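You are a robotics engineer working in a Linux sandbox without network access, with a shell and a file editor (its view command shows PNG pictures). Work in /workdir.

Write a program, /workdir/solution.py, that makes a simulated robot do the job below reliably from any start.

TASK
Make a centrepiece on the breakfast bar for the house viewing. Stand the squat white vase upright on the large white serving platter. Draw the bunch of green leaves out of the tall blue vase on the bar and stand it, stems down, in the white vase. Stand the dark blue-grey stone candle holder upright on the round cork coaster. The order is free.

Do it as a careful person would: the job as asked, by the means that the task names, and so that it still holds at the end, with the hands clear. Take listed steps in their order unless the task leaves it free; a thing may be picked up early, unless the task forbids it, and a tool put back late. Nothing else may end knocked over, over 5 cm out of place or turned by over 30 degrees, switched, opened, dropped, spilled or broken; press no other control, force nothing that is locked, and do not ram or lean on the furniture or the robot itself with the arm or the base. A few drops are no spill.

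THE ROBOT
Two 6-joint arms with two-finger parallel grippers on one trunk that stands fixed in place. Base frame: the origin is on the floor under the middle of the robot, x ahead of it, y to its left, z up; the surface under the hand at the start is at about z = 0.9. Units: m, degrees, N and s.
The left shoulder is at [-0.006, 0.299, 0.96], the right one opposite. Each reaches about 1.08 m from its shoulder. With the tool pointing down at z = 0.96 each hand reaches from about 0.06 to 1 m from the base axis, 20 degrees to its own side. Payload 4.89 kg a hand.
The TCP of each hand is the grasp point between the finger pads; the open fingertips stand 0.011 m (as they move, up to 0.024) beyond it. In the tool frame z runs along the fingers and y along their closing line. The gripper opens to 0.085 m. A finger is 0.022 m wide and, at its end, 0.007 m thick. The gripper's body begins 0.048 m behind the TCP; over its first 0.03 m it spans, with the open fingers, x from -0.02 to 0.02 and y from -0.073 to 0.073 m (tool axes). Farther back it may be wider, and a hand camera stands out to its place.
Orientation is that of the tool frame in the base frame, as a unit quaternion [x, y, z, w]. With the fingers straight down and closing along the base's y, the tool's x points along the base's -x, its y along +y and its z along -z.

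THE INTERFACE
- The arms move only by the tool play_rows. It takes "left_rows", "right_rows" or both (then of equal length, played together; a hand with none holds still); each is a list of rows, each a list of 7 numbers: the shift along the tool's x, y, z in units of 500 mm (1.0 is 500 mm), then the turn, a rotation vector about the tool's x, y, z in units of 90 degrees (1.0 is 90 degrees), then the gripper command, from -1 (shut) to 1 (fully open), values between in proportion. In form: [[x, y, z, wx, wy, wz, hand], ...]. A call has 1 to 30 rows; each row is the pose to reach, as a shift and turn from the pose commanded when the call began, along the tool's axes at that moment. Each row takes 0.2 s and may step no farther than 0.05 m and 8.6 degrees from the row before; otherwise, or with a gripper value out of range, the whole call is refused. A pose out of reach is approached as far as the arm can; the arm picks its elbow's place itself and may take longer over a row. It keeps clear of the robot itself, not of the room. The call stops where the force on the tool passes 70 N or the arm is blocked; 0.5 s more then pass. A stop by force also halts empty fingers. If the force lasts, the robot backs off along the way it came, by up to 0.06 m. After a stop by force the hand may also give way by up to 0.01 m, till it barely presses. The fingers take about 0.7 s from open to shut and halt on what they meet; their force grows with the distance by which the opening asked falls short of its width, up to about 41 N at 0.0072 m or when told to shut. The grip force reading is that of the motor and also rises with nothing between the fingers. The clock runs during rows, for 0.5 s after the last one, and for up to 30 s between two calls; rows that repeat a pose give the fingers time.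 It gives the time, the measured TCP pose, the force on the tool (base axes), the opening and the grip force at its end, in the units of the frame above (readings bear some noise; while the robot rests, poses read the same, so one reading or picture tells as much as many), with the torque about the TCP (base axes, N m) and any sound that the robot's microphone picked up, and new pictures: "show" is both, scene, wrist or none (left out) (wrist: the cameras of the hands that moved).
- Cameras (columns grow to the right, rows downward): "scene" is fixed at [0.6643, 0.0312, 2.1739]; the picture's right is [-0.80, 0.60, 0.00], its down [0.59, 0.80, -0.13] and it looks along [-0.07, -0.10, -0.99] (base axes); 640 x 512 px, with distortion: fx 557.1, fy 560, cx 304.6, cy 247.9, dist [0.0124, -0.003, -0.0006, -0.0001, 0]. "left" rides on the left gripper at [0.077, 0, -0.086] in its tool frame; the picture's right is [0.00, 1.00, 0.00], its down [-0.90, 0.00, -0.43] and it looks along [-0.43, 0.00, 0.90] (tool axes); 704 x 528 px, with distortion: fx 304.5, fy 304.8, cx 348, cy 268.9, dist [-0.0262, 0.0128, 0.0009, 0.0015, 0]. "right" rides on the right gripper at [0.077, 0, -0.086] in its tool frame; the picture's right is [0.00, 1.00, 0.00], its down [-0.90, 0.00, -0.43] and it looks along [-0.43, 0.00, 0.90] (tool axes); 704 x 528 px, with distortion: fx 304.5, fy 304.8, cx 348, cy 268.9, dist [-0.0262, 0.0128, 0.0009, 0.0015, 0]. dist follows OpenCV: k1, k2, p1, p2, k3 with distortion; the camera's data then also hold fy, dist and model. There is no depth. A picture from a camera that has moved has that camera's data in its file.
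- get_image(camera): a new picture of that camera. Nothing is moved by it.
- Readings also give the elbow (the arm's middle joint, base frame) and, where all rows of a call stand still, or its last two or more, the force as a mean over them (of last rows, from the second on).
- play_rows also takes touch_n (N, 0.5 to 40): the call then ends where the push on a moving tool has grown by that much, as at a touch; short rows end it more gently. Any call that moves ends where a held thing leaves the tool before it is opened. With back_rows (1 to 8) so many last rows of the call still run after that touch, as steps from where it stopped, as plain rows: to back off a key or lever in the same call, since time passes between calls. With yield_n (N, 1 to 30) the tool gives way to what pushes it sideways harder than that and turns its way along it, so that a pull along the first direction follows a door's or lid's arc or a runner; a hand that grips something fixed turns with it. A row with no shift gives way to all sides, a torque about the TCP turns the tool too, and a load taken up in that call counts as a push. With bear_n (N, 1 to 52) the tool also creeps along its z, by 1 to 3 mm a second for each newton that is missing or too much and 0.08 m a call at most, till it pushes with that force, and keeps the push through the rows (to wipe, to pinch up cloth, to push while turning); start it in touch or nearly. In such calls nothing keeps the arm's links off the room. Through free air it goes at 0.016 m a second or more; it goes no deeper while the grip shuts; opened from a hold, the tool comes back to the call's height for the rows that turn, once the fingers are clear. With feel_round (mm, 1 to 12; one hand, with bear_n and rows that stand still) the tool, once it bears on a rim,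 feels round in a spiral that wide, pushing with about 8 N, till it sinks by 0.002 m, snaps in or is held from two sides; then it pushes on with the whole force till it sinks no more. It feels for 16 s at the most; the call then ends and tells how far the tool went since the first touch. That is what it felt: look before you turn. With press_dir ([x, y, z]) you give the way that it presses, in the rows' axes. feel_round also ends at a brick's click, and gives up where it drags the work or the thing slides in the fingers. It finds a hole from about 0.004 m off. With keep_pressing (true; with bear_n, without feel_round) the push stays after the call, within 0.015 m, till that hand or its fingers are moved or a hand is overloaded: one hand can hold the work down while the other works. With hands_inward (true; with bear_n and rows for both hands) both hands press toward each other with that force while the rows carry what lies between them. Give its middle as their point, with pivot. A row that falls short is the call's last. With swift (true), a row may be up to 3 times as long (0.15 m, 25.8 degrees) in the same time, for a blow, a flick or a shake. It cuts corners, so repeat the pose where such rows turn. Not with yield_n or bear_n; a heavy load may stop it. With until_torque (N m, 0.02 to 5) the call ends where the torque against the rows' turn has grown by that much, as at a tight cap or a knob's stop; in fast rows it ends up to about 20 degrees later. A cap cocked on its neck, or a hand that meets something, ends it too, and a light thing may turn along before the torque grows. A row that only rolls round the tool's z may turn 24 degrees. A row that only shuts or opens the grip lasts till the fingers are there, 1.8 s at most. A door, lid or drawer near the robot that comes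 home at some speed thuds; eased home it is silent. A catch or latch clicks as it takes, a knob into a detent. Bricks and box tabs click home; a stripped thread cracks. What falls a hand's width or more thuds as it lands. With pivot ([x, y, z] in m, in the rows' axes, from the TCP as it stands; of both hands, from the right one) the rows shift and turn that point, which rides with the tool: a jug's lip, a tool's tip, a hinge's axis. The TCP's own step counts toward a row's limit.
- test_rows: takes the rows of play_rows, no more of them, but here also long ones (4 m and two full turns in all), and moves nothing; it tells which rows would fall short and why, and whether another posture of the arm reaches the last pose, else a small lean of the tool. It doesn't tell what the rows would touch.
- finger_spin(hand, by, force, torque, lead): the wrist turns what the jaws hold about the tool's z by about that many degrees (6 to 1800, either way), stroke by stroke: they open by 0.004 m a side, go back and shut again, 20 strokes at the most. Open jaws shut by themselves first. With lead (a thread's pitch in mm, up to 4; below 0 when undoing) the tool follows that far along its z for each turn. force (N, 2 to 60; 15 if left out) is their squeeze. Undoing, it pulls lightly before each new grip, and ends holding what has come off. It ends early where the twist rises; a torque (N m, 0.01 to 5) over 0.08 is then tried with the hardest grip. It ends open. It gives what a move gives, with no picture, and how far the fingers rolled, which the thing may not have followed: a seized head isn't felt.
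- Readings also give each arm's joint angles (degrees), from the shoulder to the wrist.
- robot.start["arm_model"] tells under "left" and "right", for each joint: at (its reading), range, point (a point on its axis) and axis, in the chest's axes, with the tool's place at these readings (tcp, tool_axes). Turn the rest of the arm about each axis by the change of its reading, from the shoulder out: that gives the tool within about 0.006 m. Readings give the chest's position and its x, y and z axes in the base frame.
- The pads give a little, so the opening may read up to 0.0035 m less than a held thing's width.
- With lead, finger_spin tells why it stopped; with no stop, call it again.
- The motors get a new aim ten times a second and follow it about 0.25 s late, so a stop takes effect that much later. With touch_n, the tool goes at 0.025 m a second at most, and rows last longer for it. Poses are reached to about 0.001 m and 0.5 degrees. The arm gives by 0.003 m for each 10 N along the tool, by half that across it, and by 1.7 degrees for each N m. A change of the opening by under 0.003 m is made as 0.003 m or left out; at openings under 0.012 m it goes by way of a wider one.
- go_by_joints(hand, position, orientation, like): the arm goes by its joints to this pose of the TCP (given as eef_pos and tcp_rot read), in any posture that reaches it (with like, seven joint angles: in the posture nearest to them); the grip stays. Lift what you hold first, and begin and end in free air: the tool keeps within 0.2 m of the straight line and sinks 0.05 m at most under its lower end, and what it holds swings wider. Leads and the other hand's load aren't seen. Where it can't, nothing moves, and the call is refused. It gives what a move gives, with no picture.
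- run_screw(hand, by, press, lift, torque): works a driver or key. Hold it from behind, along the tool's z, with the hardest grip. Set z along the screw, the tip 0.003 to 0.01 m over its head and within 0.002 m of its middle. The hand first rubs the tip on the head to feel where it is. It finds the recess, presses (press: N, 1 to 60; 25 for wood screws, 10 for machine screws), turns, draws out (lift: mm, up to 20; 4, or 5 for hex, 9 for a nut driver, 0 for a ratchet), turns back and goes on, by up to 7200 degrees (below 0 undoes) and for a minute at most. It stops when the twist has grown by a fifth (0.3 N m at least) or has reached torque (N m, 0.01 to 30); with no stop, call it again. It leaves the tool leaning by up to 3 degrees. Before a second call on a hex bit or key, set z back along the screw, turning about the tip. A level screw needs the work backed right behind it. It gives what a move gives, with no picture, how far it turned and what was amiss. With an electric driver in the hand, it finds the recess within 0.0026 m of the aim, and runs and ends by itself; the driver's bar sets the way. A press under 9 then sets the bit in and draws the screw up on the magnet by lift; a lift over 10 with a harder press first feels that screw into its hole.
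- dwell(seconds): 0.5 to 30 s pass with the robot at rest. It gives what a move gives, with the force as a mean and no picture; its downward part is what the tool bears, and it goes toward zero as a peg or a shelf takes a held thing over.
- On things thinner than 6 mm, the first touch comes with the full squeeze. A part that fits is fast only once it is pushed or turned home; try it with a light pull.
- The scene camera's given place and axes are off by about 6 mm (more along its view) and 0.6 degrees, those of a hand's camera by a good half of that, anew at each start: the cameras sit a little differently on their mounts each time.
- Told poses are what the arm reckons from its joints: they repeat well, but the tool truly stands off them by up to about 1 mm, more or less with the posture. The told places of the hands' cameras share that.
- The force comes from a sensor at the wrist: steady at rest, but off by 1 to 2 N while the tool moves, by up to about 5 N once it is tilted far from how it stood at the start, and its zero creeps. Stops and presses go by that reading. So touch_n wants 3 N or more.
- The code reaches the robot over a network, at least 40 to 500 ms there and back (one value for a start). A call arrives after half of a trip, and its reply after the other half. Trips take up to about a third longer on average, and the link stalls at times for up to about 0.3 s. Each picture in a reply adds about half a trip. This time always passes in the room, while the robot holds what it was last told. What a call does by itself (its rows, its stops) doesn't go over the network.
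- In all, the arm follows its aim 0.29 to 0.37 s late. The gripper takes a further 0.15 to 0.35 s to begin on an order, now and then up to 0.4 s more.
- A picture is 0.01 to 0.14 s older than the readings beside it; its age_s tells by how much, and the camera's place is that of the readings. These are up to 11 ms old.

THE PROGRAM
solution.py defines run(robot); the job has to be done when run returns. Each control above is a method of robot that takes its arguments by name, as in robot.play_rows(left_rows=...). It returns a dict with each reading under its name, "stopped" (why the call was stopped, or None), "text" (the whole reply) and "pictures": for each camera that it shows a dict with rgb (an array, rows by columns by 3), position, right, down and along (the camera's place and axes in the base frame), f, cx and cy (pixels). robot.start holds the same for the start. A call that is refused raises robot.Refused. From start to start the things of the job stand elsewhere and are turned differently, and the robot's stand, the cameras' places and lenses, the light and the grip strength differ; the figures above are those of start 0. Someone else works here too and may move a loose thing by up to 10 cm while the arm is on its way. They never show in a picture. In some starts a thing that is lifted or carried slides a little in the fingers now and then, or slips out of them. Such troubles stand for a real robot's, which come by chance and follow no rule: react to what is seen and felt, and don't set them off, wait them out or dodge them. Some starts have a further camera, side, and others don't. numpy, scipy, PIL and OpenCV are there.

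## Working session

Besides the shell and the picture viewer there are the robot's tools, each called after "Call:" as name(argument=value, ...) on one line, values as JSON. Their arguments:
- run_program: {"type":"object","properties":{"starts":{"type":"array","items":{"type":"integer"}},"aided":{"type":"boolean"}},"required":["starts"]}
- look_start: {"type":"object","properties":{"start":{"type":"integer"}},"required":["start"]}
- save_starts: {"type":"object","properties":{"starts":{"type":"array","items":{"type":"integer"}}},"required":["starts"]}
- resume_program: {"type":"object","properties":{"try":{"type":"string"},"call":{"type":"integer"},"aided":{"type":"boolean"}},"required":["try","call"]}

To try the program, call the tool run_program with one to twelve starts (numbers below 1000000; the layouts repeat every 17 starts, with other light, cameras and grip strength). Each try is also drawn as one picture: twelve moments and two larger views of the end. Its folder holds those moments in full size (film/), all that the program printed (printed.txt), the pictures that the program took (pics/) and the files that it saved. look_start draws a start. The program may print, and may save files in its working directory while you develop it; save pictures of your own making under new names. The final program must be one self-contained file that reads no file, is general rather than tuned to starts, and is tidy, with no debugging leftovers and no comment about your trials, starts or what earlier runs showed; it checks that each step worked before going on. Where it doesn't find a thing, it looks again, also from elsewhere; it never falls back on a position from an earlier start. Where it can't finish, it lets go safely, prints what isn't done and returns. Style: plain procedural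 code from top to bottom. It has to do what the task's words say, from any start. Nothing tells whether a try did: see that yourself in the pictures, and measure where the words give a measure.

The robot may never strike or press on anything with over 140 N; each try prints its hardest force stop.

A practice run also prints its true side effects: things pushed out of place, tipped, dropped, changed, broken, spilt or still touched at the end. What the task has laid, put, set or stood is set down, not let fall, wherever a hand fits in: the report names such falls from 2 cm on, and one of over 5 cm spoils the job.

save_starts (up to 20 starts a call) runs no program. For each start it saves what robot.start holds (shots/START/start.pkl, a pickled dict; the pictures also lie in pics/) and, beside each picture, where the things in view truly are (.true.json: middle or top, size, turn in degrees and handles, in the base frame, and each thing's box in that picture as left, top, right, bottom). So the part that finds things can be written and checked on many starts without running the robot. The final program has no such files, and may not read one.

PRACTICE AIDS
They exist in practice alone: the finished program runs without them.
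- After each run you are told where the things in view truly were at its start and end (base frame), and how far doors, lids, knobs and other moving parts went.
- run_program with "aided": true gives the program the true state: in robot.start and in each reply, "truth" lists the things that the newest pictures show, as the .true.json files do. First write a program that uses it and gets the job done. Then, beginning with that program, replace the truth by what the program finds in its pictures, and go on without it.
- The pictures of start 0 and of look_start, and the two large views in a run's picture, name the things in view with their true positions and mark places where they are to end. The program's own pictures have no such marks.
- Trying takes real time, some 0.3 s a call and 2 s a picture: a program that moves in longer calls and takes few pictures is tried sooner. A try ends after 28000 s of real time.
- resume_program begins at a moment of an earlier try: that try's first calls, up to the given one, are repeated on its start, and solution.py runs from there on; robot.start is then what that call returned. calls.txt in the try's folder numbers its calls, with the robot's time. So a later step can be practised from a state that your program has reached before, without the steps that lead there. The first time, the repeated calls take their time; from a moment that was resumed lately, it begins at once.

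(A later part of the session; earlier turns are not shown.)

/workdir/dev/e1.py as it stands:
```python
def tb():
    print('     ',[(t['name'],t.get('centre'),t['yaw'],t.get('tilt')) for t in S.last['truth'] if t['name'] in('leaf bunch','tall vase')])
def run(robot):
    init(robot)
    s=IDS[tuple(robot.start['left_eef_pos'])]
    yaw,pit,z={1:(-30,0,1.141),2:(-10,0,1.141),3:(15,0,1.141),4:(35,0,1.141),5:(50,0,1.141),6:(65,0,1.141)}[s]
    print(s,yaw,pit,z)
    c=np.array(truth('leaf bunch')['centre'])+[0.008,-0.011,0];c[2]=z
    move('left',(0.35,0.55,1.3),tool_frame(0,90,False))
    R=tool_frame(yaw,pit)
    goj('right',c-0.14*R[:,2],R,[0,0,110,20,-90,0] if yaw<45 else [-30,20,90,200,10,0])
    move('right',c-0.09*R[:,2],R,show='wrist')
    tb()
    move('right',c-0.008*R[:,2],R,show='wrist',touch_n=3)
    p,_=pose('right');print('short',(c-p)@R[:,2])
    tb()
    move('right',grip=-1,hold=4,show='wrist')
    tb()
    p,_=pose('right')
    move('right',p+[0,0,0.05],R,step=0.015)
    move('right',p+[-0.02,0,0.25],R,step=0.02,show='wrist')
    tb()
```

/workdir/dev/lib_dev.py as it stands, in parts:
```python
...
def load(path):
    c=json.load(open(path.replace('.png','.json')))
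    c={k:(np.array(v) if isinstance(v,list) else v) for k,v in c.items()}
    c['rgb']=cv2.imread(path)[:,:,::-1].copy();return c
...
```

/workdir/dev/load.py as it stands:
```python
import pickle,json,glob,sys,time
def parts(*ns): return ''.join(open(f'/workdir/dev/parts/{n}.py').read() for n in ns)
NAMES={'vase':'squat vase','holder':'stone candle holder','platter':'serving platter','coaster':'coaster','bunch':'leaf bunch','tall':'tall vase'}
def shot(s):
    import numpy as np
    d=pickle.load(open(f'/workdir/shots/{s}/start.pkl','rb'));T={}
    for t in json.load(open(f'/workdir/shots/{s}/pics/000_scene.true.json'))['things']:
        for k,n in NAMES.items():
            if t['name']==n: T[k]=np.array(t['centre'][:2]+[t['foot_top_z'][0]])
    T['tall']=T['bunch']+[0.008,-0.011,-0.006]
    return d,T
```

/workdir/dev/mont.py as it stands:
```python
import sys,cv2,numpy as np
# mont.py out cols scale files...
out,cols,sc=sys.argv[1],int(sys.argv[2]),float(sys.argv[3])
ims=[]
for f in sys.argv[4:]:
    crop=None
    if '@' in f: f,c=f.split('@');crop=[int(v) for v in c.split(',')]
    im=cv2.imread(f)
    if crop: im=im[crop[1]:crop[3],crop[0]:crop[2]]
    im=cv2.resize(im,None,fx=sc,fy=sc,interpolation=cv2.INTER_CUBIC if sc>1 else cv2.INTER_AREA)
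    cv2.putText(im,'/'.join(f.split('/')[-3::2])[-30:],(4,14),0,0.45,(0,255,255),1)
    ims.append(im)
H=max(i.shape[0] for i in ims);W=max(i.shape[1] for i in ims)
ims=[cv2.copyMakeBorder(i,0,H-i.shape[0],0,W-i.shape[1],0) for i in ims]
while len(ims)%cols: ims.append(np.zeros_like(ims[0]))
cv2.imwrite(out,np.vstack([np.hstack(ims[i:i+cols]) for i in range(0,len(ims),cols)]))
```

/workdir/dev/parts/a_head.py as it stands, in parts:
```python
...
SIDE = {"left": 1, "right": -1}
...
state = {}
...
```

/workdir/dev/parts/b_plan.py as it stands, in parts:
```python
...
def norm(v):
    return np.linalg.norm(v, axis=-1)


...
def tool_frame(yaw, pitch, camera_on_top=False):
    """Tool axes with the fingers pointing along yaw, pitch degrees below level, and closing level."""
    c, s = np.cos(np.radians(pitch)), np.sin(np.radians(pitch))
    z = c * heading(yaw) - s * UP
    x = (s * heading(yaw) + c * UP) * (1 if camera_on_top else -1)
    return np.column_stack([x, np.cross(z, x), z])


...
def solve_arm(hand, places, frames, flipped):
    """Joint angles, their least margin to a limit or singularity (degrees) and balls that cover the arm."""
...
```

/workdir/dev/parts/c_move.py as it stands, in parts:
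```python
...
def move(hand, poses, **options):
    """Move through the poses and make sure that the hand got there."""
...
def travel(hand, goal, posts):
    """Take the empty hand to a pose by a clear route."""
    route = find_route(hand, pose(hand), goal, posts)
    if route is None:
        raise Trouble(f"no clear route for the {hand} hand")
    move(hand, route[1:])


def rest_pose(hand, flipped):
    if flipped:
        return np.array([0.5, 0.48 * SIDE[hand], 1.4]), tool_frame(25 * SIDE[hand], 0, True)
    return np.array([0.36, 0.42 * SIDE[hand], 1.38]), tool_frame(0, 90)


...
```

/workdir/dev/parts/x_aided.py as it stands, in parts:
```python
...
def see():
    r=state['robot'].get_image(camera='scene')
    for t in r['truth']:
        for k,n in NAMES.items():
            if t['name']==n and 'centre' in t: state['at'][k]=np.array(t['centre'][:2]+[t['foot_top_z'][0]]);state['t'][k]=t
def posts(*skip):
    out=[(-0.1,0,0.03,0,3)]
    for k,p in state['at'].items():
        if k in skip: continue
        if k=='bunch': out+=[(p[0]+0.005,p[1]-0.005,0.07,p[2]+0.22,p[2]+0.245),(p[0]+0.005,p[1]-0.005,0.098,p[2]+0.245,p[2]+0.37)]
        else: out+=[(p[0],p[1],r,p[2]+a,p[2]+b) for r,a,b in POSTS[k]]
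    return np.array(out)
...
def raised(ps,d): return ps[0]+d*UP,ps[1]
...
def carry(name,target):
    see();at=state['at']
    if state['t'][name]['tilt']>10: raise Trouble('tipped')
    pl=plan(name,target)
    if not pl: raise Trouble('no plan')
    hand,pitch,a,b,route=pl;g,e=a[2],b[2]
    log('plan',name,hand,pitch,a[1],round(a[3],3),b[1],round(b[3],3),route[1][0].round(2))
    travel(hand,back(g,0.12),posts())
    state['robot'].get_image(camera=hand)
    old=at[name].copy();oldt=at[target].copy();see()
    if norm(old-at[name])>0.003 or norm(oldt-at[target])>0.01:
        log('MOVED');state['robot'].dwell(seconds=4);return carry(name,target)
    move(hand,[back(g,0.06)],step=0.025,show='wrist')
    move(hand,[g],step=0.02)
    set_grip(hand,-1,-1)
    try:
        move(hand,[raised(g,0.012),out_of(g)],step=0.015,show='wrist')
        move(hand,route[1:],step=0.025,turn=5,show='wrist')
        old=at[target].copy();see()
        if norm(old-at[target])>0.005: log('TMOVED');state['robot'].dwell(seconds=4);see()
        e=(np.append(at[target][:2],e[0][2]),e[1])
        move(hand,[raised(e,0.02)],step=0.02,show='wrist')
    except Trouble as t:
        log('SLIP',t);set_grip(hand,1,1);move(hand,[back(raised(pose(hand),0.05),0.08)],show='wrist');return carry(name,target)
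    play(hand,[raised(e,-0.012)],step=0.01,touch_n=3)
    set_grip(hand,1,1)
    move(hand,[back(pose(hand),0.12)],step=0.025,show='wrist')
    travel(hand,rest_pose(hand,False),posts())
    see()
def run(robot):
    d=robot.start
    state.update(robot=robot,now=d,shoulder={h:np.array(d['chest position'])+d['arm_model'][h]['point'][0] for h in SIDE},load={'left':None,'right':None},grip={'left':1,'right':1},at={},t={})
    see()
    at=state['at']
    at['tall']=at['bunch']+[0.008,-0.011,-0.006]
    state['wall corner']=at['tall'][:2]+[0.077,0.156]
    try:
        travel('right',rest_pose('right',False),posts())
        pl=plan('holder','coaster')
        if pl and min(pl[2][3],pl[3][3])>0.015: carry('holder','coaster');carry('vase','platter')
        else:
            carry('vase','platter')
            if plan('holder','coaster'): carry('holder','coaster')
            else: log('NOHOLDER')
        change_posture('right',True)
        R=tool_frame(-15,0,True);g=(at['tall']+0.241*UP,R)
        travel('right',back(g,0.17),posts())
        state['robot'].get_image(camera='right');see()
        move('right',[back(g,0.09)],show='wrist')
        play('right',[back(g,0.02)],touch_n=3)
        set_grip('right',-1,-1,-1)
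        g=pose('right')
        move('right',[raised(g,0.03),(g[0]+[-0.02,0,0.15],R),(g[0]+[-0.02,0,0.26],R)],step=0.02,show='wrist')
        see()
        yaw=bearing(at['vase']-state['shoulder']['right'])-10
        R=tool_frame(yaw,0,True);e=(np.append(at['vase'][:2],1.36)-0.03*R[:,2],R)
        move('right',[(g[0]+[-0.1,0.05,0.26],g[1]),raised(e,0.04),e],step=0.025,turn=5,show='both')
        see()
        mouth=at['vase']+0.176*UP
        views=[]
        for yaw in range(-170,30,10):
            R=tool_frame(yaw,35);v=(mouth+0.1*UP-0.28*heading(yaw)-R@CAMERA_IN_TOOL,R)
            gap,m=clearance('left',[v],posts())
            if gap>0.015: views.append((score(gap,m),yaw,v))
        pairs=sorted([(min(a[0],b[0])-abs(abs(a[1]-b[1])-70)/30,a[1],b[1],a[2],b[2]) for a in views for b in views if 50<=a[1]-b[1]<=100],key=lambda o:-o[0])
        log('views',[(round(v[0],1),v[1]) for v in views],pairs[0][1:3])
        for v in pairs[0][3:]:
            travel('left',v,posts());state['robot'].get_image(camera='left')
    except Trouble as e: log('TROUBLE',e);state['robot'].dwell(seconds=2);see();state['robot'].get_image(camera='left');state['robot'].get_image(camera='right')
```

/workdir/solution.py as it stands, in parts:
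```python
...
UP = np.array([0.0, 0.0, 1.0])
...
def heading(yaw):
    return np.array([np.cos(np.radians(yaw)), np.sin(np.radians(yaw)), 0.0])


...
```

View /workdir/dev/m.png

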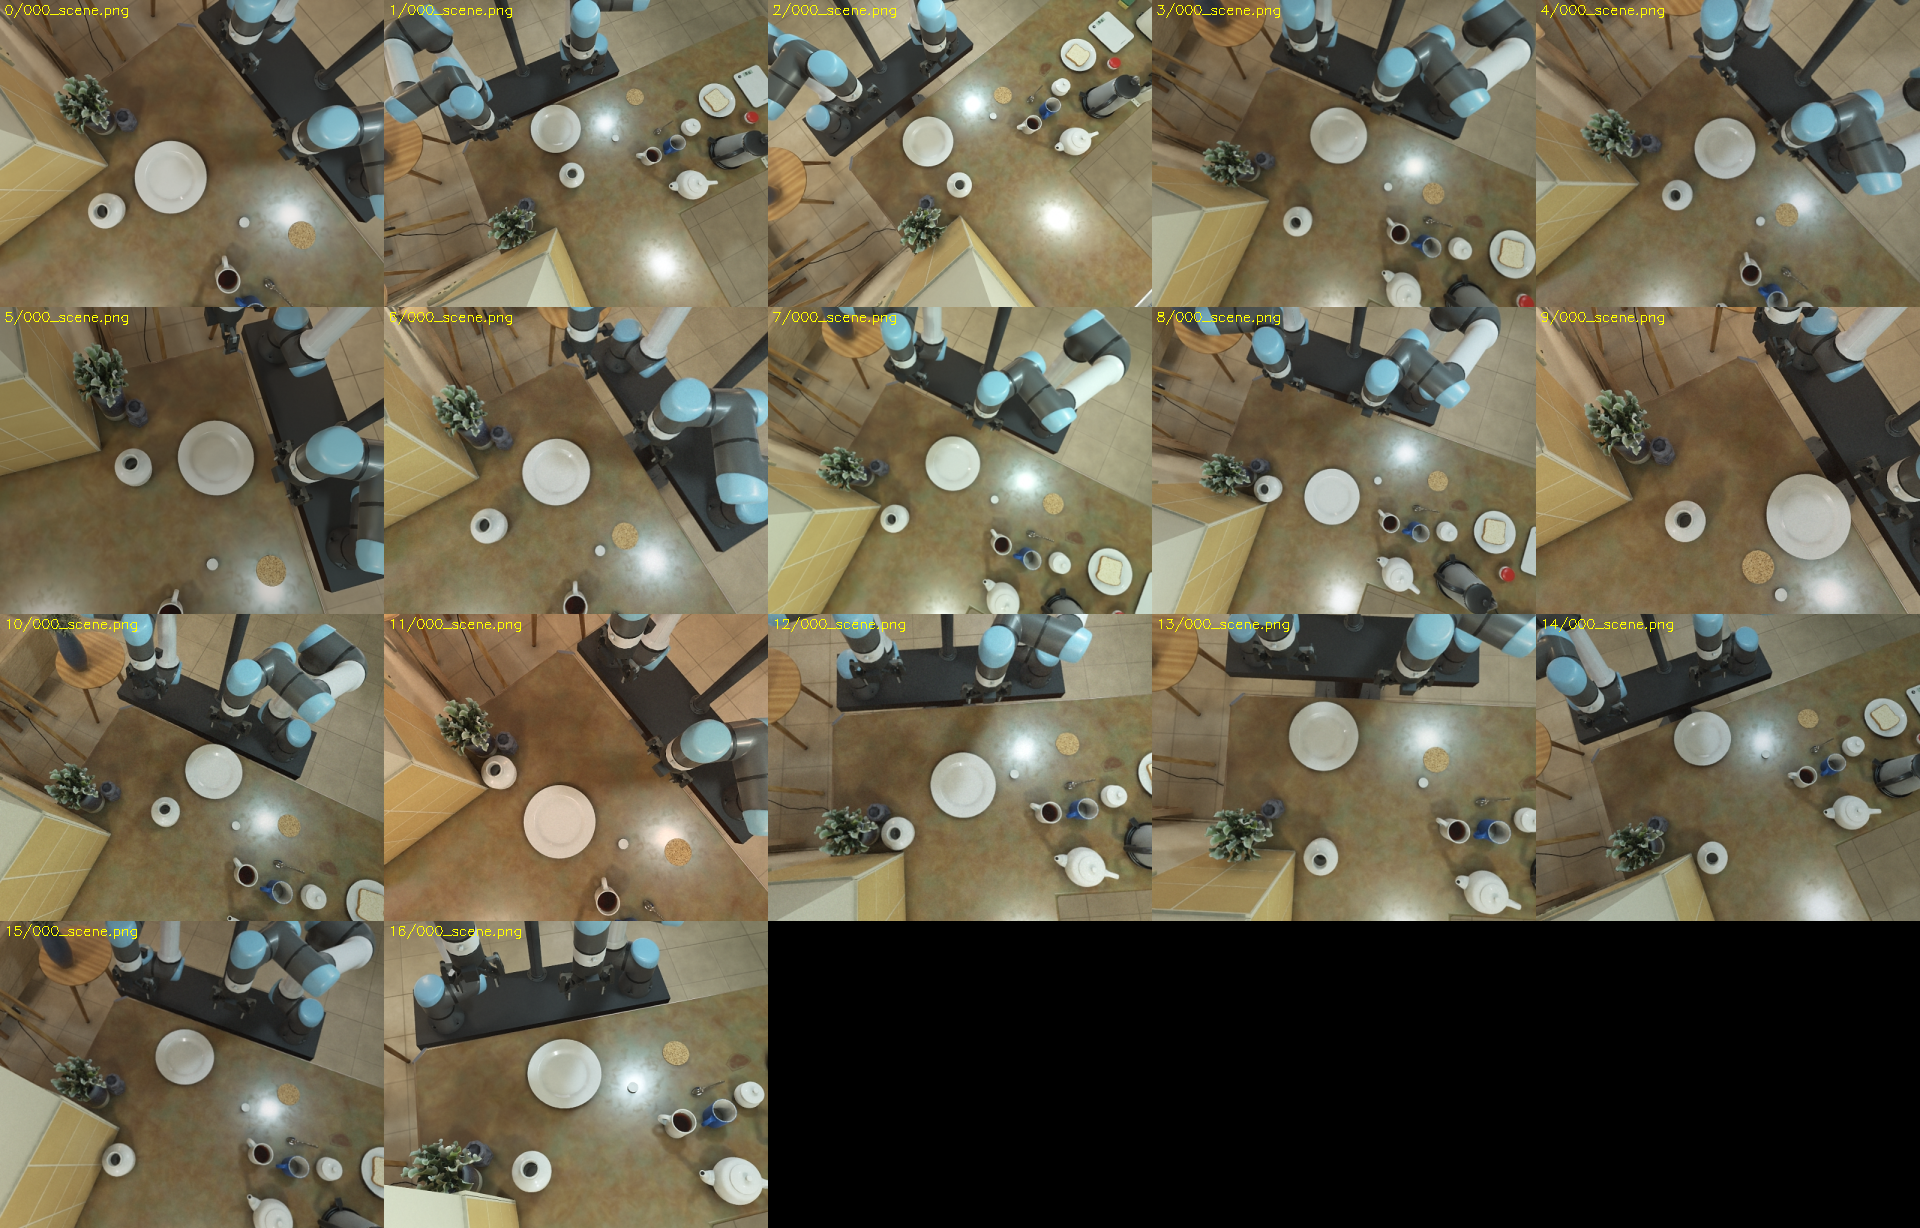

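```bash
cd /workdir && grep -h EXC runs/00[4-7]*/log.txt | sort | uniq -c; python3 dev/mont.py dev/m.png 3 0.9 runs/003_start4/pics/{007_right,009_right,014_left,015_left,017_left,019_left}.png; cat shots/0/pics/000_scene.true.json | head -c 1500; python3 - <<'E'
import pickle
d=pickle.load(open('/workdir/shots/0/start.pkl','rb'))
print(d.keys()); print({k:(v if k!='rgb' else v.shape) for k,v in d['pictures']['left'].items()})
for s in range(17):
    d=pickle.load(open(f'/workdir/shots/{s}/start.pkl','rb')); print(s,list(d['pictures']),d['left_eef_pos'],d['right_eef_pos'],d['chest position'])
E
```

```text
      1 35 go_by_joints EXC it found no way there; nothing moved
      2 36 go_by_joints EXC it found no way there; nothing moved
      1 40 go_by_joints EXC it found no way there; nothing moved
{"time_s": 0.0, "things": [{"name": "stone candle holder", "centre": [0.684, -0.322, 0.962], "size": [0.068, 0.077, 0.124], "yaw": -68.0, "tilt": 0, "foot_top_z": [0.9, 1.024], "box": [190, 180, 230, 220]}, {"name": "coaster", "centre": [0.418, 0.405, 0.903], "size": [0.1, 0.1, 0.006], "yaw": -119.0, "tilt": 0, "foot_top_z": [0.9, 0.906], "box": [480, 368, 526, 415]}, {"name": "squat vase", "centre": [0.924, -0.093, 0.988], "size": [0.117, 0.114, 0.176], "yaw": 112.0, "tilt": 0, "foot_top_z": [0.9, 1.076], "box": [147, 322, 209, 381]}, {"name": "serving platter", "centre": [0.677, -0.057, 0.912], "size": [0.27, 0.27, 0.024], "yaw": -94.0, "tilt": 0, "foot_top_z": [0.9, 0.924], "box": [225, 235, 344, 356]}, {"name": "leaf bunch", "centre": [0.75, -0.37, 1.092], "size": [0.205, 0.153, 0.368], "yaw": -90.0, "tilt": 1, "foot_top_z": [0.906, 1.278], "box": [89, 124, 188, 223]}, {"name": "tealight", "centre": [0.56, 0.24, 0.908], "size": [0.038, 0.038, 0.017], "yaw": -90.0, "tilt":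 0, "foot_top_z": [0.9, 0.917], "box": [397, 361, 416, 379]}]}dict_keys(['stopped', 'text', 'time_s', 'left_eef_pos', 'left_tcp_rot', 'left_ft_force', 'left_torque', 'left_width', 'left_grip_force', 'left_joint angles', 'left_elbow', 'right_eef_pos', 'right_tcp_rot', 'right_ft_force', 'right_torque', 'right_width', 'right_grip_force', 'right_joint angles', 'right_elbow', 'chest position', 'chest axes', 'pictures', 'arm_model'])
{'position': array([0.2991, 0.0924, 1.3747]), 'right': array([ 0.005 ,  1.    , -0.0022]), 'down': array([ 0.9013, -0.0035,  0.4331]), 'along': array([ 0.433 , -0.0041, -0.9013]), 'f': 304.5, 'cx': 348.0, 'cy': 268.9, 'fy': 304.8, 'dist': array([-0.0262,  0.0128,  0.0009,  0.0015,  0.    ]), 'model': 'radial', 'age_s': 0.051, 'rgb': (528, 704, 3)}
0 ['scene', 'right', 'left'] [0.3762, 0.0925, 1.2891] [0.3411, -0.1849, 1.3088] [-0.0, 0.0, 0.9599]
1 ['scene', 'right', 'left'] [0.3614, 0.1412, 1.3493] [0.4172, -0.2262, 1.2885] [0.0002, 0.0001, 0.9601]
2 ['scene', 'right', 'left'] [0.3688, 0.1205, 1.2887] [0.3431, -0.1817, 1.316] [0.0001, -0.0, 0.96]
3 ['scene', 'right', 'left'] [0.3782, 0.0868, 1.3194] [0.3492, -0.1692, 1.3387] [-0.0001, -0.0002, 0.96]
4 ['scene', 'right', 'left'] [0.3615, 0.1411, 1.2886] [0.3568, -0.1515, 1.3135] [0.0, -0.0, 0.96]
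5 ['scene', 'right', 'left'] [0.3591, 0.1481, 1.2893] [0.4015, -0.252, 1.2885] [-0.0002, -0.0001, 0.96]
6 ['scene', 'right', 'left'] [0.3798, 0.0786, 1.2894] [0.4146, -0.2302, 1.2886] [0.0, 0.0002, 0.9599]
7 ['scene', 'right', 'left'] [0.3694, 0.1196, 1.2887] [0.3455, -0.177, 1.2884] [0.0, -0.0, 0.9599]
8 ['scene', 'right', 'left'] [0.3537, 0.1598, 1.3093] [0.3624, -0.1385, 1.2887] [-0.0002, -0.0001, 0.9599]
9 ['scene', 'right', 'left'] [0.3644, 0.1334, 1.2888] [0.3839, -0.2786, 1.2885] [-0.0002, 0.0, 0.9599]
10 ['scene', 'right', 'left'] [0.3639, 0.1347, 1.3225] [0.3503, -0.1667, 1.3247] [-0.0, 0.0001, 0.96]
11 ['scene', 'right', 'left'] [0.3795, 0.0813, 1.2886] [0.3322, -0.2011, 1.3529] [-0.0001, 0.0001, 0.9602]
12 ['scene', 'right', 'left'] [0.3782, 0.0903, 1.289] [0.3283, -0.2065, 1.3577] [-0.0001, -0.0002, 0.9598]
13 ['scene', 'right', 'left'] [0.3702, 0.1173, 1.2888] [0.3459, -0.1757, 1.3435] [-0.0, -0.0, 0.9599]
14 ['scene', 'right', 'left'] [0.3691, 0.1198, 1.2885] [0.404, -0.2485, 1.2883] [0.0002, -0.0001, 0.9599]
15 ['scene', 'right', 'left'] [0.3791, 0.0838, 1.3205] [0.4087, -0.2392, 1.2879] [0.0001, 0.0001, 0.96]
16 ['scene', 'right', 'left'] [0.3793, 0.083, 1.2886] [0.3367, -0.1927, 1.3433] [-0.0, -0.0001, 0.9599]
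```

View /workdir/dev/m.png

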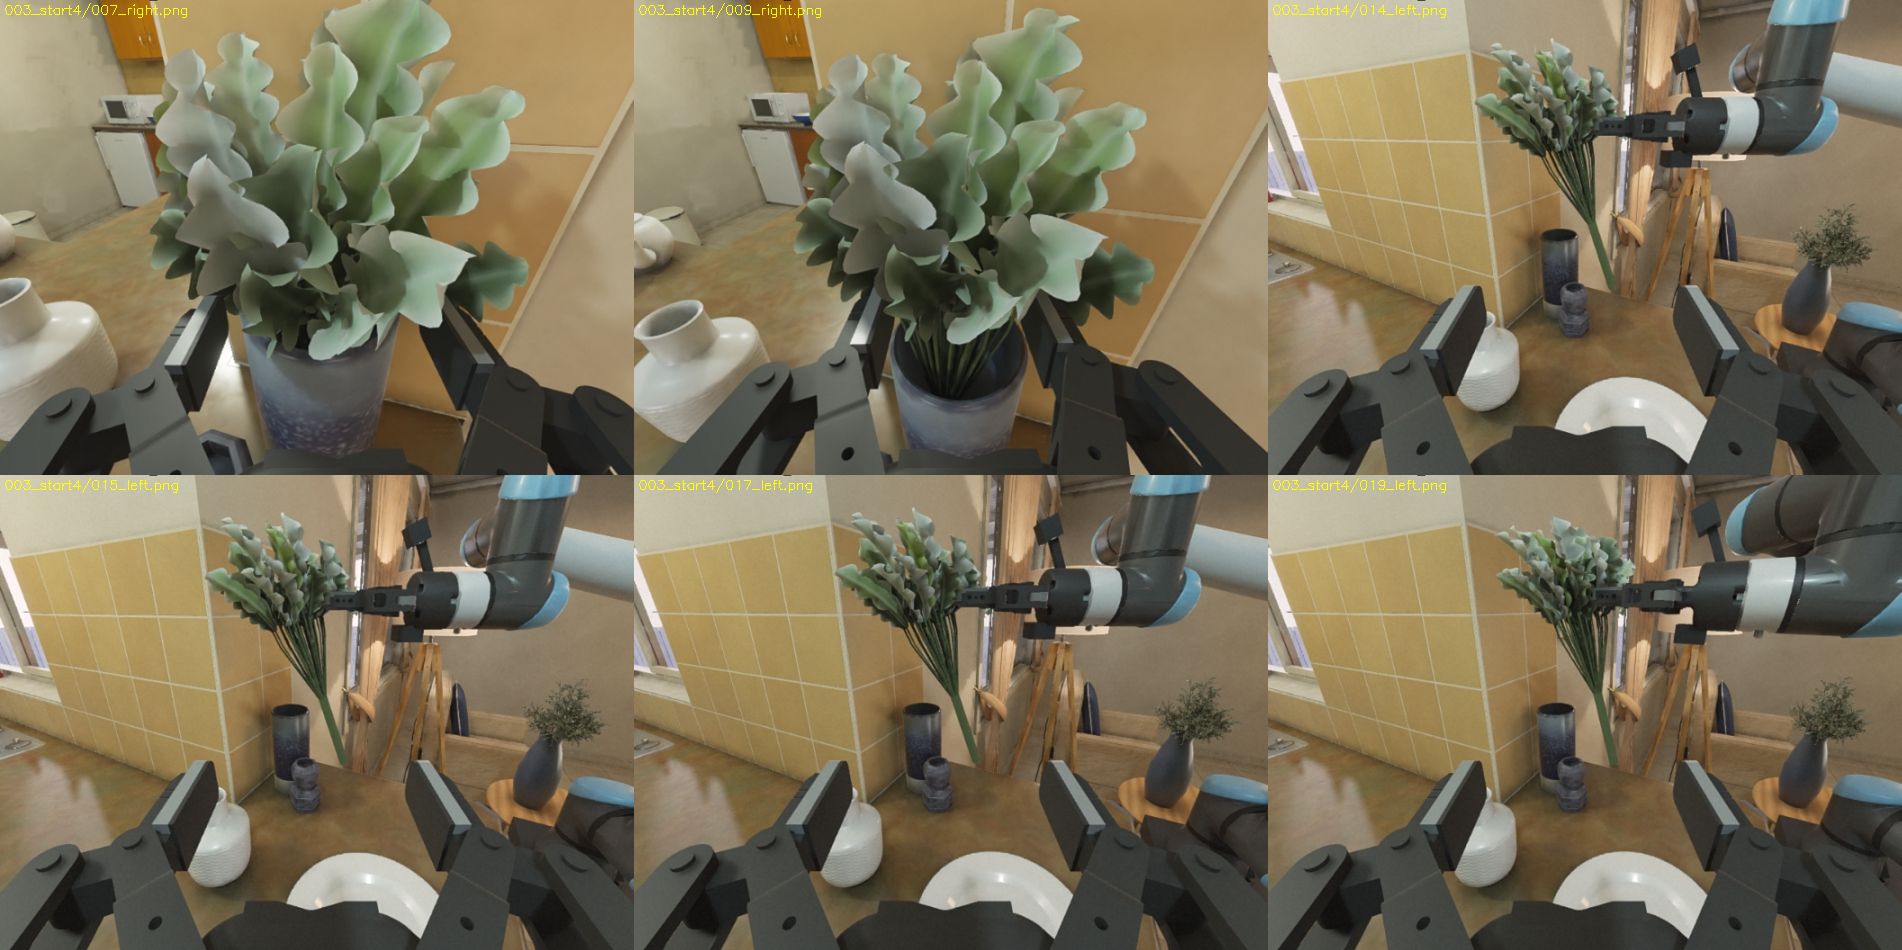

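```bash
cd /workdir && python3 dev/mont.py dev/m.png 4 0.66 shots/{1,8,14,15}/pics/000_left.png shots/{1,8,14,15}/pics/000_right.png; python3 - <<'E'
import pickle
d=pickle.load(open('/workdir/shots/0/start.pkl','rb'))
print(d['arm_model']['right'])
E
```

```text
{'at': [18.51, -14.67, 0.0, 77.41, 62.85, 90.04, 18.4], 'range': [[-170.0, 170.0], [-95.0, 112.0], [0.0, 0.0], [2.0, 164.0], [-66.0, 273.0], [-170.0, 170.0], [-175.0, 175.0]], 'point': [[0.06, -0.42, 0.0], [0.0162, -0.2891, 0.0], [0.0162, -0.2891, 0.0], [-0.0443, -0.4475, 0.4111], [0.2861, -0.3369, 0.5907], [0.2458, -0.2165, 0.5907], [0.3409, -0.1848, 0.4909]], 'axis': [[0.0, 0.0, 1.0], [-0.3174, 0.9483, 0.0], [0.0, 0.0, 0.0], [-0.3174, 0.9483, 0.0], [0.3174, -0.9483, 0.0], [-0.9483, -0.3174, -0.002], [0.0021, 0.0, -1.0]], 'slides': [False, False, False, False, False, False, False], 'tcp': [0.3412, -0.1848, 0.3489], 'tool_axes': [[-1.0, -0.0018, -0.0021], [-0.0018, 1.0, 0.0], [0.0021, 0.0, -1.0]]}
```

View /workdir/dev/m.png

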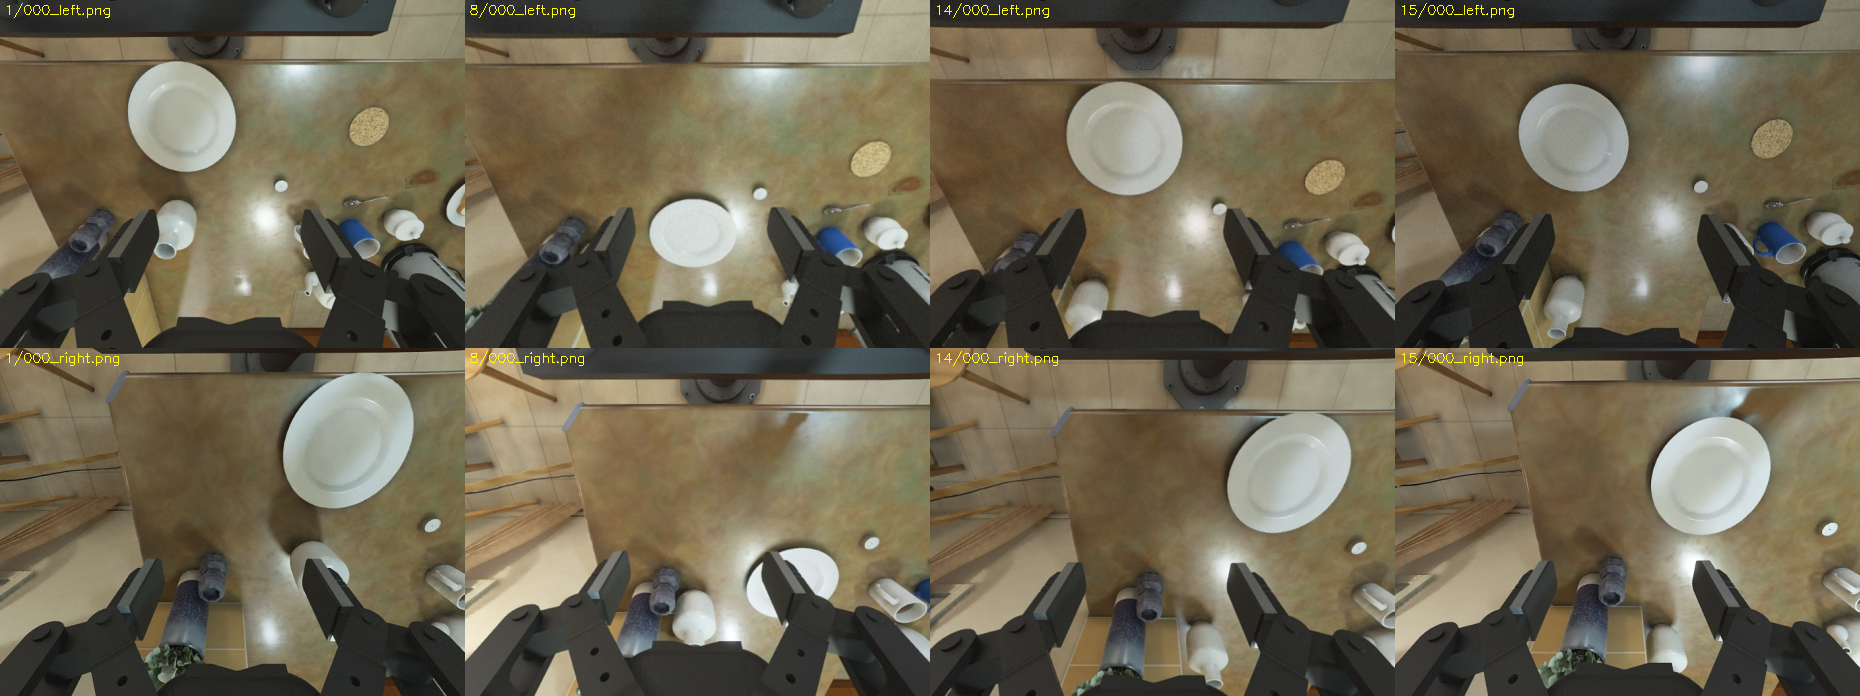

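```bash
cd /workdir && cat > dev/t5.py <<'E'
import sys; sys.path.insert(0,'/workdir/dev')
from load import *
exec(parts('a_head','b_plan','c_move'))
d,T=shot(0)
state.update(now=d,shoulder={h:np.array(d['chest position'])+d['arm_model'][h]['point'][0] for h in SIDE})
def fk(hand,q):
    m=d['arm_model'][hand];q=np.insert(q,2,0);p=np.array(m['tcp'],float)
    for j in reversed(range(7)):
        if j==2: continue
        R=Rotation.from_rotvec(np.array(m['axis'][j])*np.radians(q[j]-m['at'][j]));o=np.array(m['point'][j])
        p=o+R.apply(p-o)
    return p+d['chest position']
def dev(a,b,fa=False,fb=True,hand='right'):
    qa,ma=solve_arm(hand,a[0][None],a[1][None],fa)[:2];qb,mb=solve_arm(hand,b[0][None],b[1][None],fb)[:2]
    P=np.array([fk(hand,qa[0]+t*(qb[0]-qa[0])) for t in np.linspace(0,1,30)])
    u=b[0]-a[0];t=np.clip((P-a[0])@u/max(u@u,1e-9),0,1)
    return qa[0].round(),qb[0].round(),ma.round(),mb.round(),'dev',norm(P-a[0]-t[:,None]*u).max().round(3),'sink',(min(a[0][2],b[0][2])-P[:,2].min()).round(3),P.min(0).round(2),P.max(0).round(2)
A=lambda *p:np.array(p)
print(dev((A(.36,-.42,1.38),tool_frame(0,90)),(A(.5,-.48,1.4),tool_frame(-25,0,True))))
print(dev((A(.357,-.15,1.31),tool_frame(0,90)),(A(.5,-.36,1.2),tool_frame(15,0,True))))
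print(dev((A(.357,-.15,1.31),tool_frame(0,90)),(A(.62,-.33,1.14),tool_frame(-30,0,True))))
for ya,pa,yb in [(20,60,0),(20,60,20),(20,60,40),(60,45,40),(60,45,50),(70,30,60),(0,90,40)]:
    print(ya,pa,yb,dev((A(.44,-.38,1.38),tool_frame(ya,pa)),(A(.5,-.28,1.36),tool_frame(yb,0,True))))
E
python3 dev/t5.py
```

```text
(array([-27., -17.,  67.,  49.,  90., -27.]), array([-26., -25.,  92., -23., -89.,  -0.]), array([21.]), array([22.]), 'dev', np.float64(0.27), 'sink', np.float64(0.012), array([ 0.36, -0.48,  1.37]), array([ 0.54, -0.19,  1.52]))
(array([ 23., -10.,  74.,  64.,  90.,  23.]), array([-41., -34., 126.,   2., -34.,  -0.]), array([50.]), array([7.]), 'dev', np.float64(0.081), 'sink', np.float64(0.0), array([ 0.29, -0.36,  1.2 ]), array([ 0.5 , -0.11,  1.31]))
(array([ 23., -10.,  74.,  64.,  90.,  23.]), array([  12.,    3.,  109.,   22., -132.,   -0.]), array([50.]), array([33.]), 'dev', np.float64(0.261), 'sink', np.float64(0.0), array([ 0.29, -0.33,  1.14]), array([0.66, 0.08, 1.39]))
20 60 0 (array([-31., -27.,  83.,  77.,  67., -46.]), array([  2., -24.,  97., -17., -92.,  -0.]), array([17.]), array([31.]), 'dev', np.float64(0.213), 'sink', np.float64(0.0), array([ 0.41, -0.38,  1.36]), array([ 0.51, -0.13,  1.51]))
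20 60 20 (array([-31., -27.,  83.,  77.,  67., -46.]), array([-22., -28.,  99., -18., -48.,  -0.]), array([17.]), array([20.]), 'dev', np.float64(0.139), 'sink', np.float64(0.0), array([ 0.41, -0.38,  1.36]), array([ 0.5 , -0.18,  1.44]))
20 60 40 (array([-31., -27.,  83.,  77.,  67., -46.]), array([-35., -22.,  96., -16., -15.,  -0.]), array([17.]), array([1.]), 'dev', np.float64(0.092), 'sink', np.float64(0.015), array([ 0.41, -0.38,  1.35]), array([ 0.5 , -0.23,  1.39]))
60 45 40 (array([ -45.,  -19.,   76.,   42.,   47., -111.]), array([-35., -22.,  96., -16., -15.,  -0.]), array([3.]), array([1.]), 'dev', np.float64(0.05), 'sink', np.float64(0.0), array([ 0.44, -0.38,  1.36]), array([ 0.5 , -0.27,  1.4 ]))
60 45 50 (array([ -45.,  -19.,   76.,   42.,   47., -111.]), array([-37., -17.,  93., -14.,  -3.,  -0.]), array([3.]), array([-11.]), 'dev', np.float64(0.036), 'sink', np.float64(0.0), array([ 0.44, -0.38,  1.36]), array([ 0.5 , -0.28,  1.39]))
70 30 60 (array([ -50.,  -13.,   74.,   20.,   41., -139.]), array([ -37.,  -10.,  118.,  198.,   -7., -180.]), array([-2.]), array([-8.]), 'dev', np.float64(0.187), 'sink', np.float64(-0.0), array([ 0.44, -0.45,  1.36]), array([ 0.62, -0.28,  1.41]))
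0 90 40 (array([-15.,  -7.,  59.,  52.,  90., -15.]), array([-35., -22.,  96., -16., -15.,  -0.]), array([33.]), array([1.]), 'dev', np.float64(0.132), 'sink', np.float64(0.012), array([ 0.38, -0.38,  1.35]), array([ 0.5 , -0.2 ,  1.39]))
```

```bash
cd /workdir && cat > dev/parts/z_wrap.py <<'E'

import time as _time, pickle as _pickle, traceback as _tb
_LOG=open('log.txt','w')
def log(*a): print(*a,file=_LOG,flush=True)
_KEEP=('squat vase','stone candle holder','serving platter','coaster','leaf bunch','tall vase','tealight')
class _Proxy:
    def __init__(s,r): s.r=r;s.start=r.start;s.Refused=r.Refused;s.n=0;s.t={};s.all={};s.note(r.start)
    def note(s,r):
        s.all[s.n]={k:v for k,v in r.items() if k not in ('pictures',)}
        for t in r.get('truth',[]):
            if 'centre' in t and t['name'] in _KEEP:
                v=(t['centre'],t.get('yaw'),t.get('tilt'))
                if s.t.get(t['name'])!=v: s.t[t['name']]=v;log('      true',t['name'],*v,t['foot_top_z'][0])
    def __getattr__(s,name):
        def f(**k):
            s.n+=1
            try: r=getattr(s.r,name)(**k)
            except Exception as e: log(s.n,name,'EXC',e);raise
            h=k.get('hand') or ('left' if 'left_rows' in k else 'right' if 'right_rows' in k else None)
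            if name=='get_image': log(s.n,name,k['camera'])
            elif h and h+'_eef_pos' in r:
                extra=[l for l in r['text'].split('\n') if not l.startswith(('left','right','time','chest'))]
                log(s.n,round(r['time_s'],1),name[:4],h,len(k.get(h+'_rows',[])),r[h+'_eef_pos'],'F',r[h+'_ft_force'],'w',r[h+'_width'],r[h+'_grip_force'],k.get('show',''),'touch' if 'touch_n' in k else '',' '.join(extra)[:100])
            else: log(s.n,name,r.get('time_s'),r.get('left_ft_force'),r.get('right_ft_force'))
            s.note(r)
            return r
        return f
_run=run
def run(robot):
    p=_Proxy(robot)
    try: _run(p)
    except Exception: log(_tb.format_exc());print('CRASH')
    _pickle.dump(p.all,open('replies.pkl','wb'))
    log('cpu',_time.process_time())
E
python3 - <<'E'
import re
p='/workdir/dev/parts/c_move.py';s=open(p).read()
s=s.replace('''        return np.array([0.5, 0.48 * SIDE[hand], 1.4]), tool_frame(25 * SIDE[hand], 0, True)
    return np.array([0.36, 0.42 * SIDE[hand], 1.38]), tool_frame(0, 90)''','''        return np.array([0.5, 0.28 * SIDE[hand], 1.38]), tool_frame(-22 * SIDE[hand], 0, True)
    return np.array([0.44, 0.38 * SIDE[hand], 1.38]), tool_frame(-20 * SIDE[hand], 60)''')
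open(p,'w').write(s)
p='/workdir/dev/parts/x_aided.py';s=open(p).read()
s=s.replace("""        travel('right',rest_pose('right',False),posts())
        pl=plan""","""        for h in SIDE: travel(h,rest_pose(h,False),posts());robot.get_image(camera=h)
        see()
        pl=plan""")
s=s.replace("""    travel(hand,rest_pose(hand,False),posts())
    see()""","""    travel(hand,rest_pose(hand,False),posts());state['robot'].get_image(camera=hand)
    see()""")
s=s.replace("if state['t'][name]['tilt']>10","if state['t'][name].get('tilt',0)>10")
s=s.replace("""        move('right',[raised(g,0.03),(g[0]+[-0.02,0,0.15],R),(g[0]+[-0.02,0,0.26],R)],step=0.02,show='wrist')""","""        move('right',[raised(g,0.03)],step=0.02,show='wrist')
        move('right',[(g[0]+[-0.02,0,0.15],R),(g[0]+[-0.02,0,0.26],R)],step=0.02,show='wrist')
        robot.get_image(camera='left')""")
s=s.replace("v=(mouth+0.1*UP-0.28*heading(yaw)","v=(mouth+0.12*UP-0.28*heading(yaw)")
s=s.replace("""        see()
        mouth=""","""        see();state['load']['right']=np.array([[0.06,0,0.03,0.1],[-0.05,0,0.03,0.05],[-0.15,0,0.03,0.03]])
        mouth=""")
open(p,'w').write(s)
E
cat dev/parts/{a_head,b_plan,c_move,x_aided,z_wrap}.py > solution.py
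```

```text
(no output)
```

Call:
run_program(starts=[0,1,8], aided=true)

```text
start 0: the program ran to its end; ended at 85 s after 47 calls; force stops 0; side effects: none; picture: runs/008_start0/film.png
truly, at the start (base frame, m): stone candle holder middle [0.684, -0.322, 0.962], turned -68.0 degrees; coaster middle [0.418, 0.405, 0.903], turned -119.0 degrees; squat vase middle [0.924, -0.093, 0.988], turned 112.0 degrees; serving platter middle [0.677, -0.057, 0.912], turned -94.0 degrees; leaf bunch middle [0.75, -0.37, 1.092], turned -90.0 degrees; tealight middle [0.56, 0.24, 0.908], turned -90.0 degrees
truly, at the end (base frame, m): stone candle holder middle [0.418, 0.404, 0.968], turned 33.0 degrees; coaster middle [0.418, 0.404, 0.903], turned -119.0 degrees; squat vase middle [0.676, -0.058, 0.993], turned 113.0 degrees; serving platter middle [0.677, -0.057, 0.912], turned -94.0 degrees; leaf bunch middle [0.75, -0.37, 1.092], turned -90.0 degrees; white vase top [0.676, -0.058, 0.911], turned 113.0 degrees
CRASH

start 1: the program ran to its end; ended at 66 s after 42 calls; force stops 0; side effects: none; picture: runs/008_start1/film.png
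truly, at the start (base frame, m): stone candle holder middle [0.684, -0.272, 0.962], turned -68.0 degrees; coaster middle [0.392, 0.504, 0.903], turned 117.0 degrees; squat vase middle [0.65, -0.015, 0.988], turned -15.0 degrees; serving platter middle [0.377, 0.021, 0.912], turned -65.0 degrees; leaf bunch middle [0.75, -0.32, 1.092], turned -90.0 degrees; white vase top [0.65, -0.015, 0.906], turned -15.0 degrees
truly, at the end (base frame, m): stone candle holder middle [0.392, 0.506, 0.968], turned 28.0 degrees; coaster middle [0.392, 0.506, 0.903], turned 117.0 degrees; squat vase middle [0.375, 0.018, 0.993], turned -16.0 degrees; serving platter middle [0.377, 0.021, 0.912], turned -65.0 degrees; leaf bunch middle [0.75, -0.32, 1.092], turned -90.0 degrees
CRASH

start 8: the program ran to its end; ended at 81 s after 42 calls; force stops 0; side effects: none; picture: runs/008_start8/film.png
truly, at the start (base frame, m): stone candle holder middle [0.684, -0.222, 0.962], turned -68.0 degrees; coaster middle [0.462, 0.624, 0.903], turned 105.0 degrees; squat vase middle [0.768, -0.14, 0.988], turned -90.0 degrees; serving platter middle [0.708, 0.152, 0.912], turned -171.0 degrees; leaf bunch middle [0.75, -0.27, 1.092], turned -90.0 degrees
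truly, at the end (base frame, m): stone candle holder middle [0.462, 0.624, 0.968], turned 60.0 degrees; coaster middle [0.462, 0.623, 0.903], turned 105.0 degrees; squat vase middle [0.707, 0.152, 0.993], turned -90.0 degrees; serving platter middle [0.708, 0.152, 0.912], turned -171.0 degrees; leaf bunch middle [0.75, -0.27, 1.092], turned -90.0 degrees; white vase top [0.707, 0.152, 0.911], turned -90.0 degrees
truly, parts that move: kettle switch turns from 0 (shut) to 14 (open) degrees: 0 at the start, 0 to 0 on the way, 0 at the end
CRASH
```

```bash
cd /workdir && for s in 0 1 8; do tail -n 14 runs/008_start$s/log.txt | cut -c1-200; done
```

```text
                   ~~~~~~~~~~~~~~~~~~~~~~~~~~~^^^^^^^^^^^^^^^^^^^^^^^^^^^^^^^^^^^^^^^^^^^^^^^^^^^^^^^^^^^^^^^^^^^^^^
                                               orientation=Rotation.from_matrix(frame).as_quat().tolist())
                                               ^^^^^^^^^^^^^^^^^^^^^^^^^^^^^^^^^^^^^^^^^^^^^^^^^^^^^^^^^^^
  File "solution.py", line 367, in f
    try: r=getattr(s.r,name)(**k)
           ~~~~~~~~~~~~~~~~~^^^^^
           ~~~~~~~~~~~~^^
Refused: it found no way there; nothing moved

cpu 2.831614297
                   ~~~~~~~~~~~~~~~~~~~~~~~~~~~^^^^^^^^^^^^^^^^^^^^^^^^^^^^^^^^^^^^^^^^^^^^^^^^^^^^^^^^^^^^^^^^^^^^^^
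                                               orientation=Rotation.from_matrix(frame).as_quat().tolist())
                                               ^^^^^^^^^^^^^^^^^^^^^^^^^^^^^^^^^^^^^^^^^^^^^^^^^^^^^^^^^^^
  File "solution.py", line 367, in f
    try: r=getattr(s.r,name)(**k)
           ~~~~~~~~~~~~~~~~~^^^^^
           ~~~~~~~~~~~~^^
Refused: it found no way there; nothing moved

cpu 2.600739599
                   ~~~~~~~~~~~~~~~~~~~~~~~~~~~^^^^^^^^^^^^^^^^^^^^^^^^^^^^^^^^^^^^^^^^^^^^^^^^^^^^^^^^^^^^^^^^^^^^^^
                                               orientation=Rotation.from_matrix(frame).as_quat().tolist())
                                               ^^^^^^^^^^^^^^^^^^^^^^^^^^^^^^^^^^^^^^^^^^^^^^^^^^^^^^^^^^^
  File "solution.py", line 367, in f
    try: r=getattr(s.r,name)(**k)
           ~~~~~~~~~~~~~~~~~^^^^^
           ~~~~~~~~~~~~^^
Refused: it found no way there; nothing moved

cpu 3.116969328
```

```bash
cd /workdir && ls runs/003_start4 runs/004_start1; grep -n "go_by" -r runs/003_start4/calls.txt runs/004_start1/calls.txt runs/008_start1/calls.txt dev/lib0.py dev/e1.py | cut -c1-400; grep -n "def goj" -A8 dev/lib0.py
```

```text
runs/003_start4:
calls.txt
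film
film.png
pics
printed.txt
solution.py

runs/004_start1:
calls.txt
film
film.png
pics
printed.txt
solution.py
runs/003_start4/calls.txt:2:2 6.2 s go_by_joints
runs/003_start4/calls.txt:10:10 26.3 s go_by_joints
runs/004_start1/calls.txt:2:2 8.2 s go_by_joints
dev/lib0.py:78:    S.last=S.robot.go_by_joints(hand=h,position=[float(v) for v in p],orientation=[float(v) for v in Rot.from_matrix(R).as_quat()],like=[float(v) for v in np.insert(q,2,0)])
76:def goj(h,p,R,seed):
77-    q=ik(S.model[h],np.array(p),R,seed);print('goj',q)
78-    S.last=S.robot.go_by_joints(hand=h,position=[float(v) for v in p],orientation=[float(v) for v in Rot.from_matrix(R).as_quat()],like=[float(v) for v in np.insert(q,2,0)])
79-    brief(h)
80-def truth(name,r=None):
81-    for t in (r or S.last).get('truth',[]):
82-        if t['name']==name and 'centre' in t: return t
83-def aim(cam,target,yaw=None):
84-    """tool pose that puts the camera at cam, looking at target, camera on top"""
```

```bash
cd /workdir && tail -n 32 runs/004_start1/solution.py | cut -c1-220; grep -n "goj" runs/00[234]*/printed.txt | head; cat > dev/e2.py <<'E'
def run(robot):
    d=robot.start
    state.update(robot=robot,now=d,shoulder={h:np.array(d['chest position'])+d['arm_model'][h]['point'][0] for h in SIDE},load={'left':None,'right':None},grip={'left':1,'right':1},at={},t={})
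    state['wall corner']=np.array([0.835,-0.175]);P=np.array([(-0.1,0,0.03,0,3),(0.76,-0.33,0.1,0.9,1.28)])
    for h in SIDE: travel(h,rest_pose(h,False),P)
    def go(p,R,fl):
        p=np.array(p);q=solve_arm('right',p[None],R[None],fl)[0][0]
        try:
            state['now']=robot.go_by_joints(hand='right',position=p.tolist(),like=np.insert(q,2,0).tolist(),orientation=Rotation.from_matrix(R).as_quat().tolist());log('OK',p,q.round(),state['now']['right_joint angles']);return True
        except robot.Refused as e: log('NO',p,q.round());return False
    for a in [rest_pose('right',False),(np.array([0.36,-0.15,1.3]),tool_frame(0,90)),(np.array([0.45,-0.15,1.35]),tool_frame(20,60))]:
        travel('right',a,P);log('FROM',state['now']['right_joint angles'])
        for p,yaw in [((0.5,-0.36,1.2),15),((0.5,-0.28,1.3),22),((0.5,-0.2,1.38),15),((0.6,-0.1,1.38),15),((0.6,-0.1,1.38),45),((0.55,-0.1,1.2),15),((0.5,-0.28,1.38),22)]:
            if go(p,tool_frame(yaw,0,True),True):
                if not go(*a,False): return
E
cat dev/parts/{a_head,b_plan,c_move}.py dev/e2.py dev/parts/z_wrap.py > solution.py
```

```text
def truth(name,r=None):
    for t in (r or S.last).get('truth',[]):
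        if t['name']==name and 'centre' in t: return t
def aim(cam,target,yaw=None):
    """tool pose that puts the camera at cam, looking at target, camera on top"""
    d=unit(np.array(target)-cam)
    yaw=np.degrees(np.arctan2(d[1],d[0]));pitch=np.degrees(np.arcsin(-d[2]))
    R=tool_frame(yaw,pitch-25.6+8)
    return np.array(cam)-R@np.array([0.077,0,-0.086]),R
IDS={(0.3762, 0.0925, 1.2891): 0, (0.3614, 0.1412, 1.3493): 1, (0.3688, 0.1205, 1.2887): 2, (0.3782, 0.0868, 1.3194): 3, (0.3615, 0.1411, 1.2886): 4, (0.3591, 0.1481, 1.2893): 5, (0.3798, 0.0786, 1.2894): 6, (0.3694, 0.1
def tb():
    print('     ',[(t['name'],t.get('centre'),t['yaw'],t.get('tilt')) for t in S.last['truth'] if t['name'] in('leaf bunch','tall vase')])
def run(robot):
    init(robot)
    s=IDS[tuple(robot.start['left_eef_pos'])]
    yaw,pit,z={1:(-30,0,1.141),2:(-10,0,1.141),3:(15,0,1.141),4:(35,0,1.141),5:(50,0,1.141),6:(65,0,1.141)}[s]
    print(s,yaw,pit,z)
    c=np.array(truth('leaf bunch')['centre'])+[0.008,-0.011,0];c[2]=z
    move('left',(0.35,0.55,1.3),tool_frame(0,90,False))
    R=tool_frame(yaw,pit)
    goj('right',c-0.14*R[:,2],R,[0,0,110,20,-90,0] if yaw<45 else [-30,20,90,200,10,0])
    move('right',c-0.09*R[:,2],R,show='wrist')
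    tb()
    move('right',c-0.008*R[:,2],R,show='wrist',touch_n=3)
    p,_=pose('right');print('short',(c-p)@R[:,2])
    tb()
    move('right',grip=-1,hold=4,show='wrist')
    tb()
    p,_=pose('right')
    move('right',p+[0,0,0.05],R,step=0.015)
    move('right',p+[-0.02,0,0.25],R,step=0.02,show='wrist')
    tb()
runs/002_start4/printed.txt:2:goj [-4.12734456e+01 -3.35764104e+01  1.25638916e+02  2.05517997e+00
runs/003_start4/printed.txt:2:goj [-4.12734456e+01 -3.35764104e+01  1.25638916e+02  2.05517997e+00
runs/003_start4/printed.txt:17:goj [-3.79056585e+01 -2.10853684e+01  1.04715890e+02 -6.38838595e+00
runs/004_start1/printed.txt:3:goj [ 2.04747563e+01  1.01263429e+01  1.00401876e+02  2.05161199e+01
runs/004_start2/printed.txt:3:goj [ 3.24760578e+00  2.06463691e+00  1.09448359e+02  2.15146240e+01
runs/004_start3/printed.txt:3:goj [-2.57873035e+01 -8.93616874e+00  1.19698221e+02  2.07671142e+01
runs/004_start4/printed.txt:3:goj [-3.16768759e+01  6.94994765e-01  1.10851801e+02  2.15401365e+01
runs/004_start5/printed.txt:3:goj None
runs/004_start5/printed.txt:10:    goj('right',c-0.14*R[:,2],R,[0,0,110,20,-90,0] if yaw<45 else [-30,20,90,200,10,0])
runs/004_start5/printed.txt:12:  File "solution.py", line 78, in goj
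```

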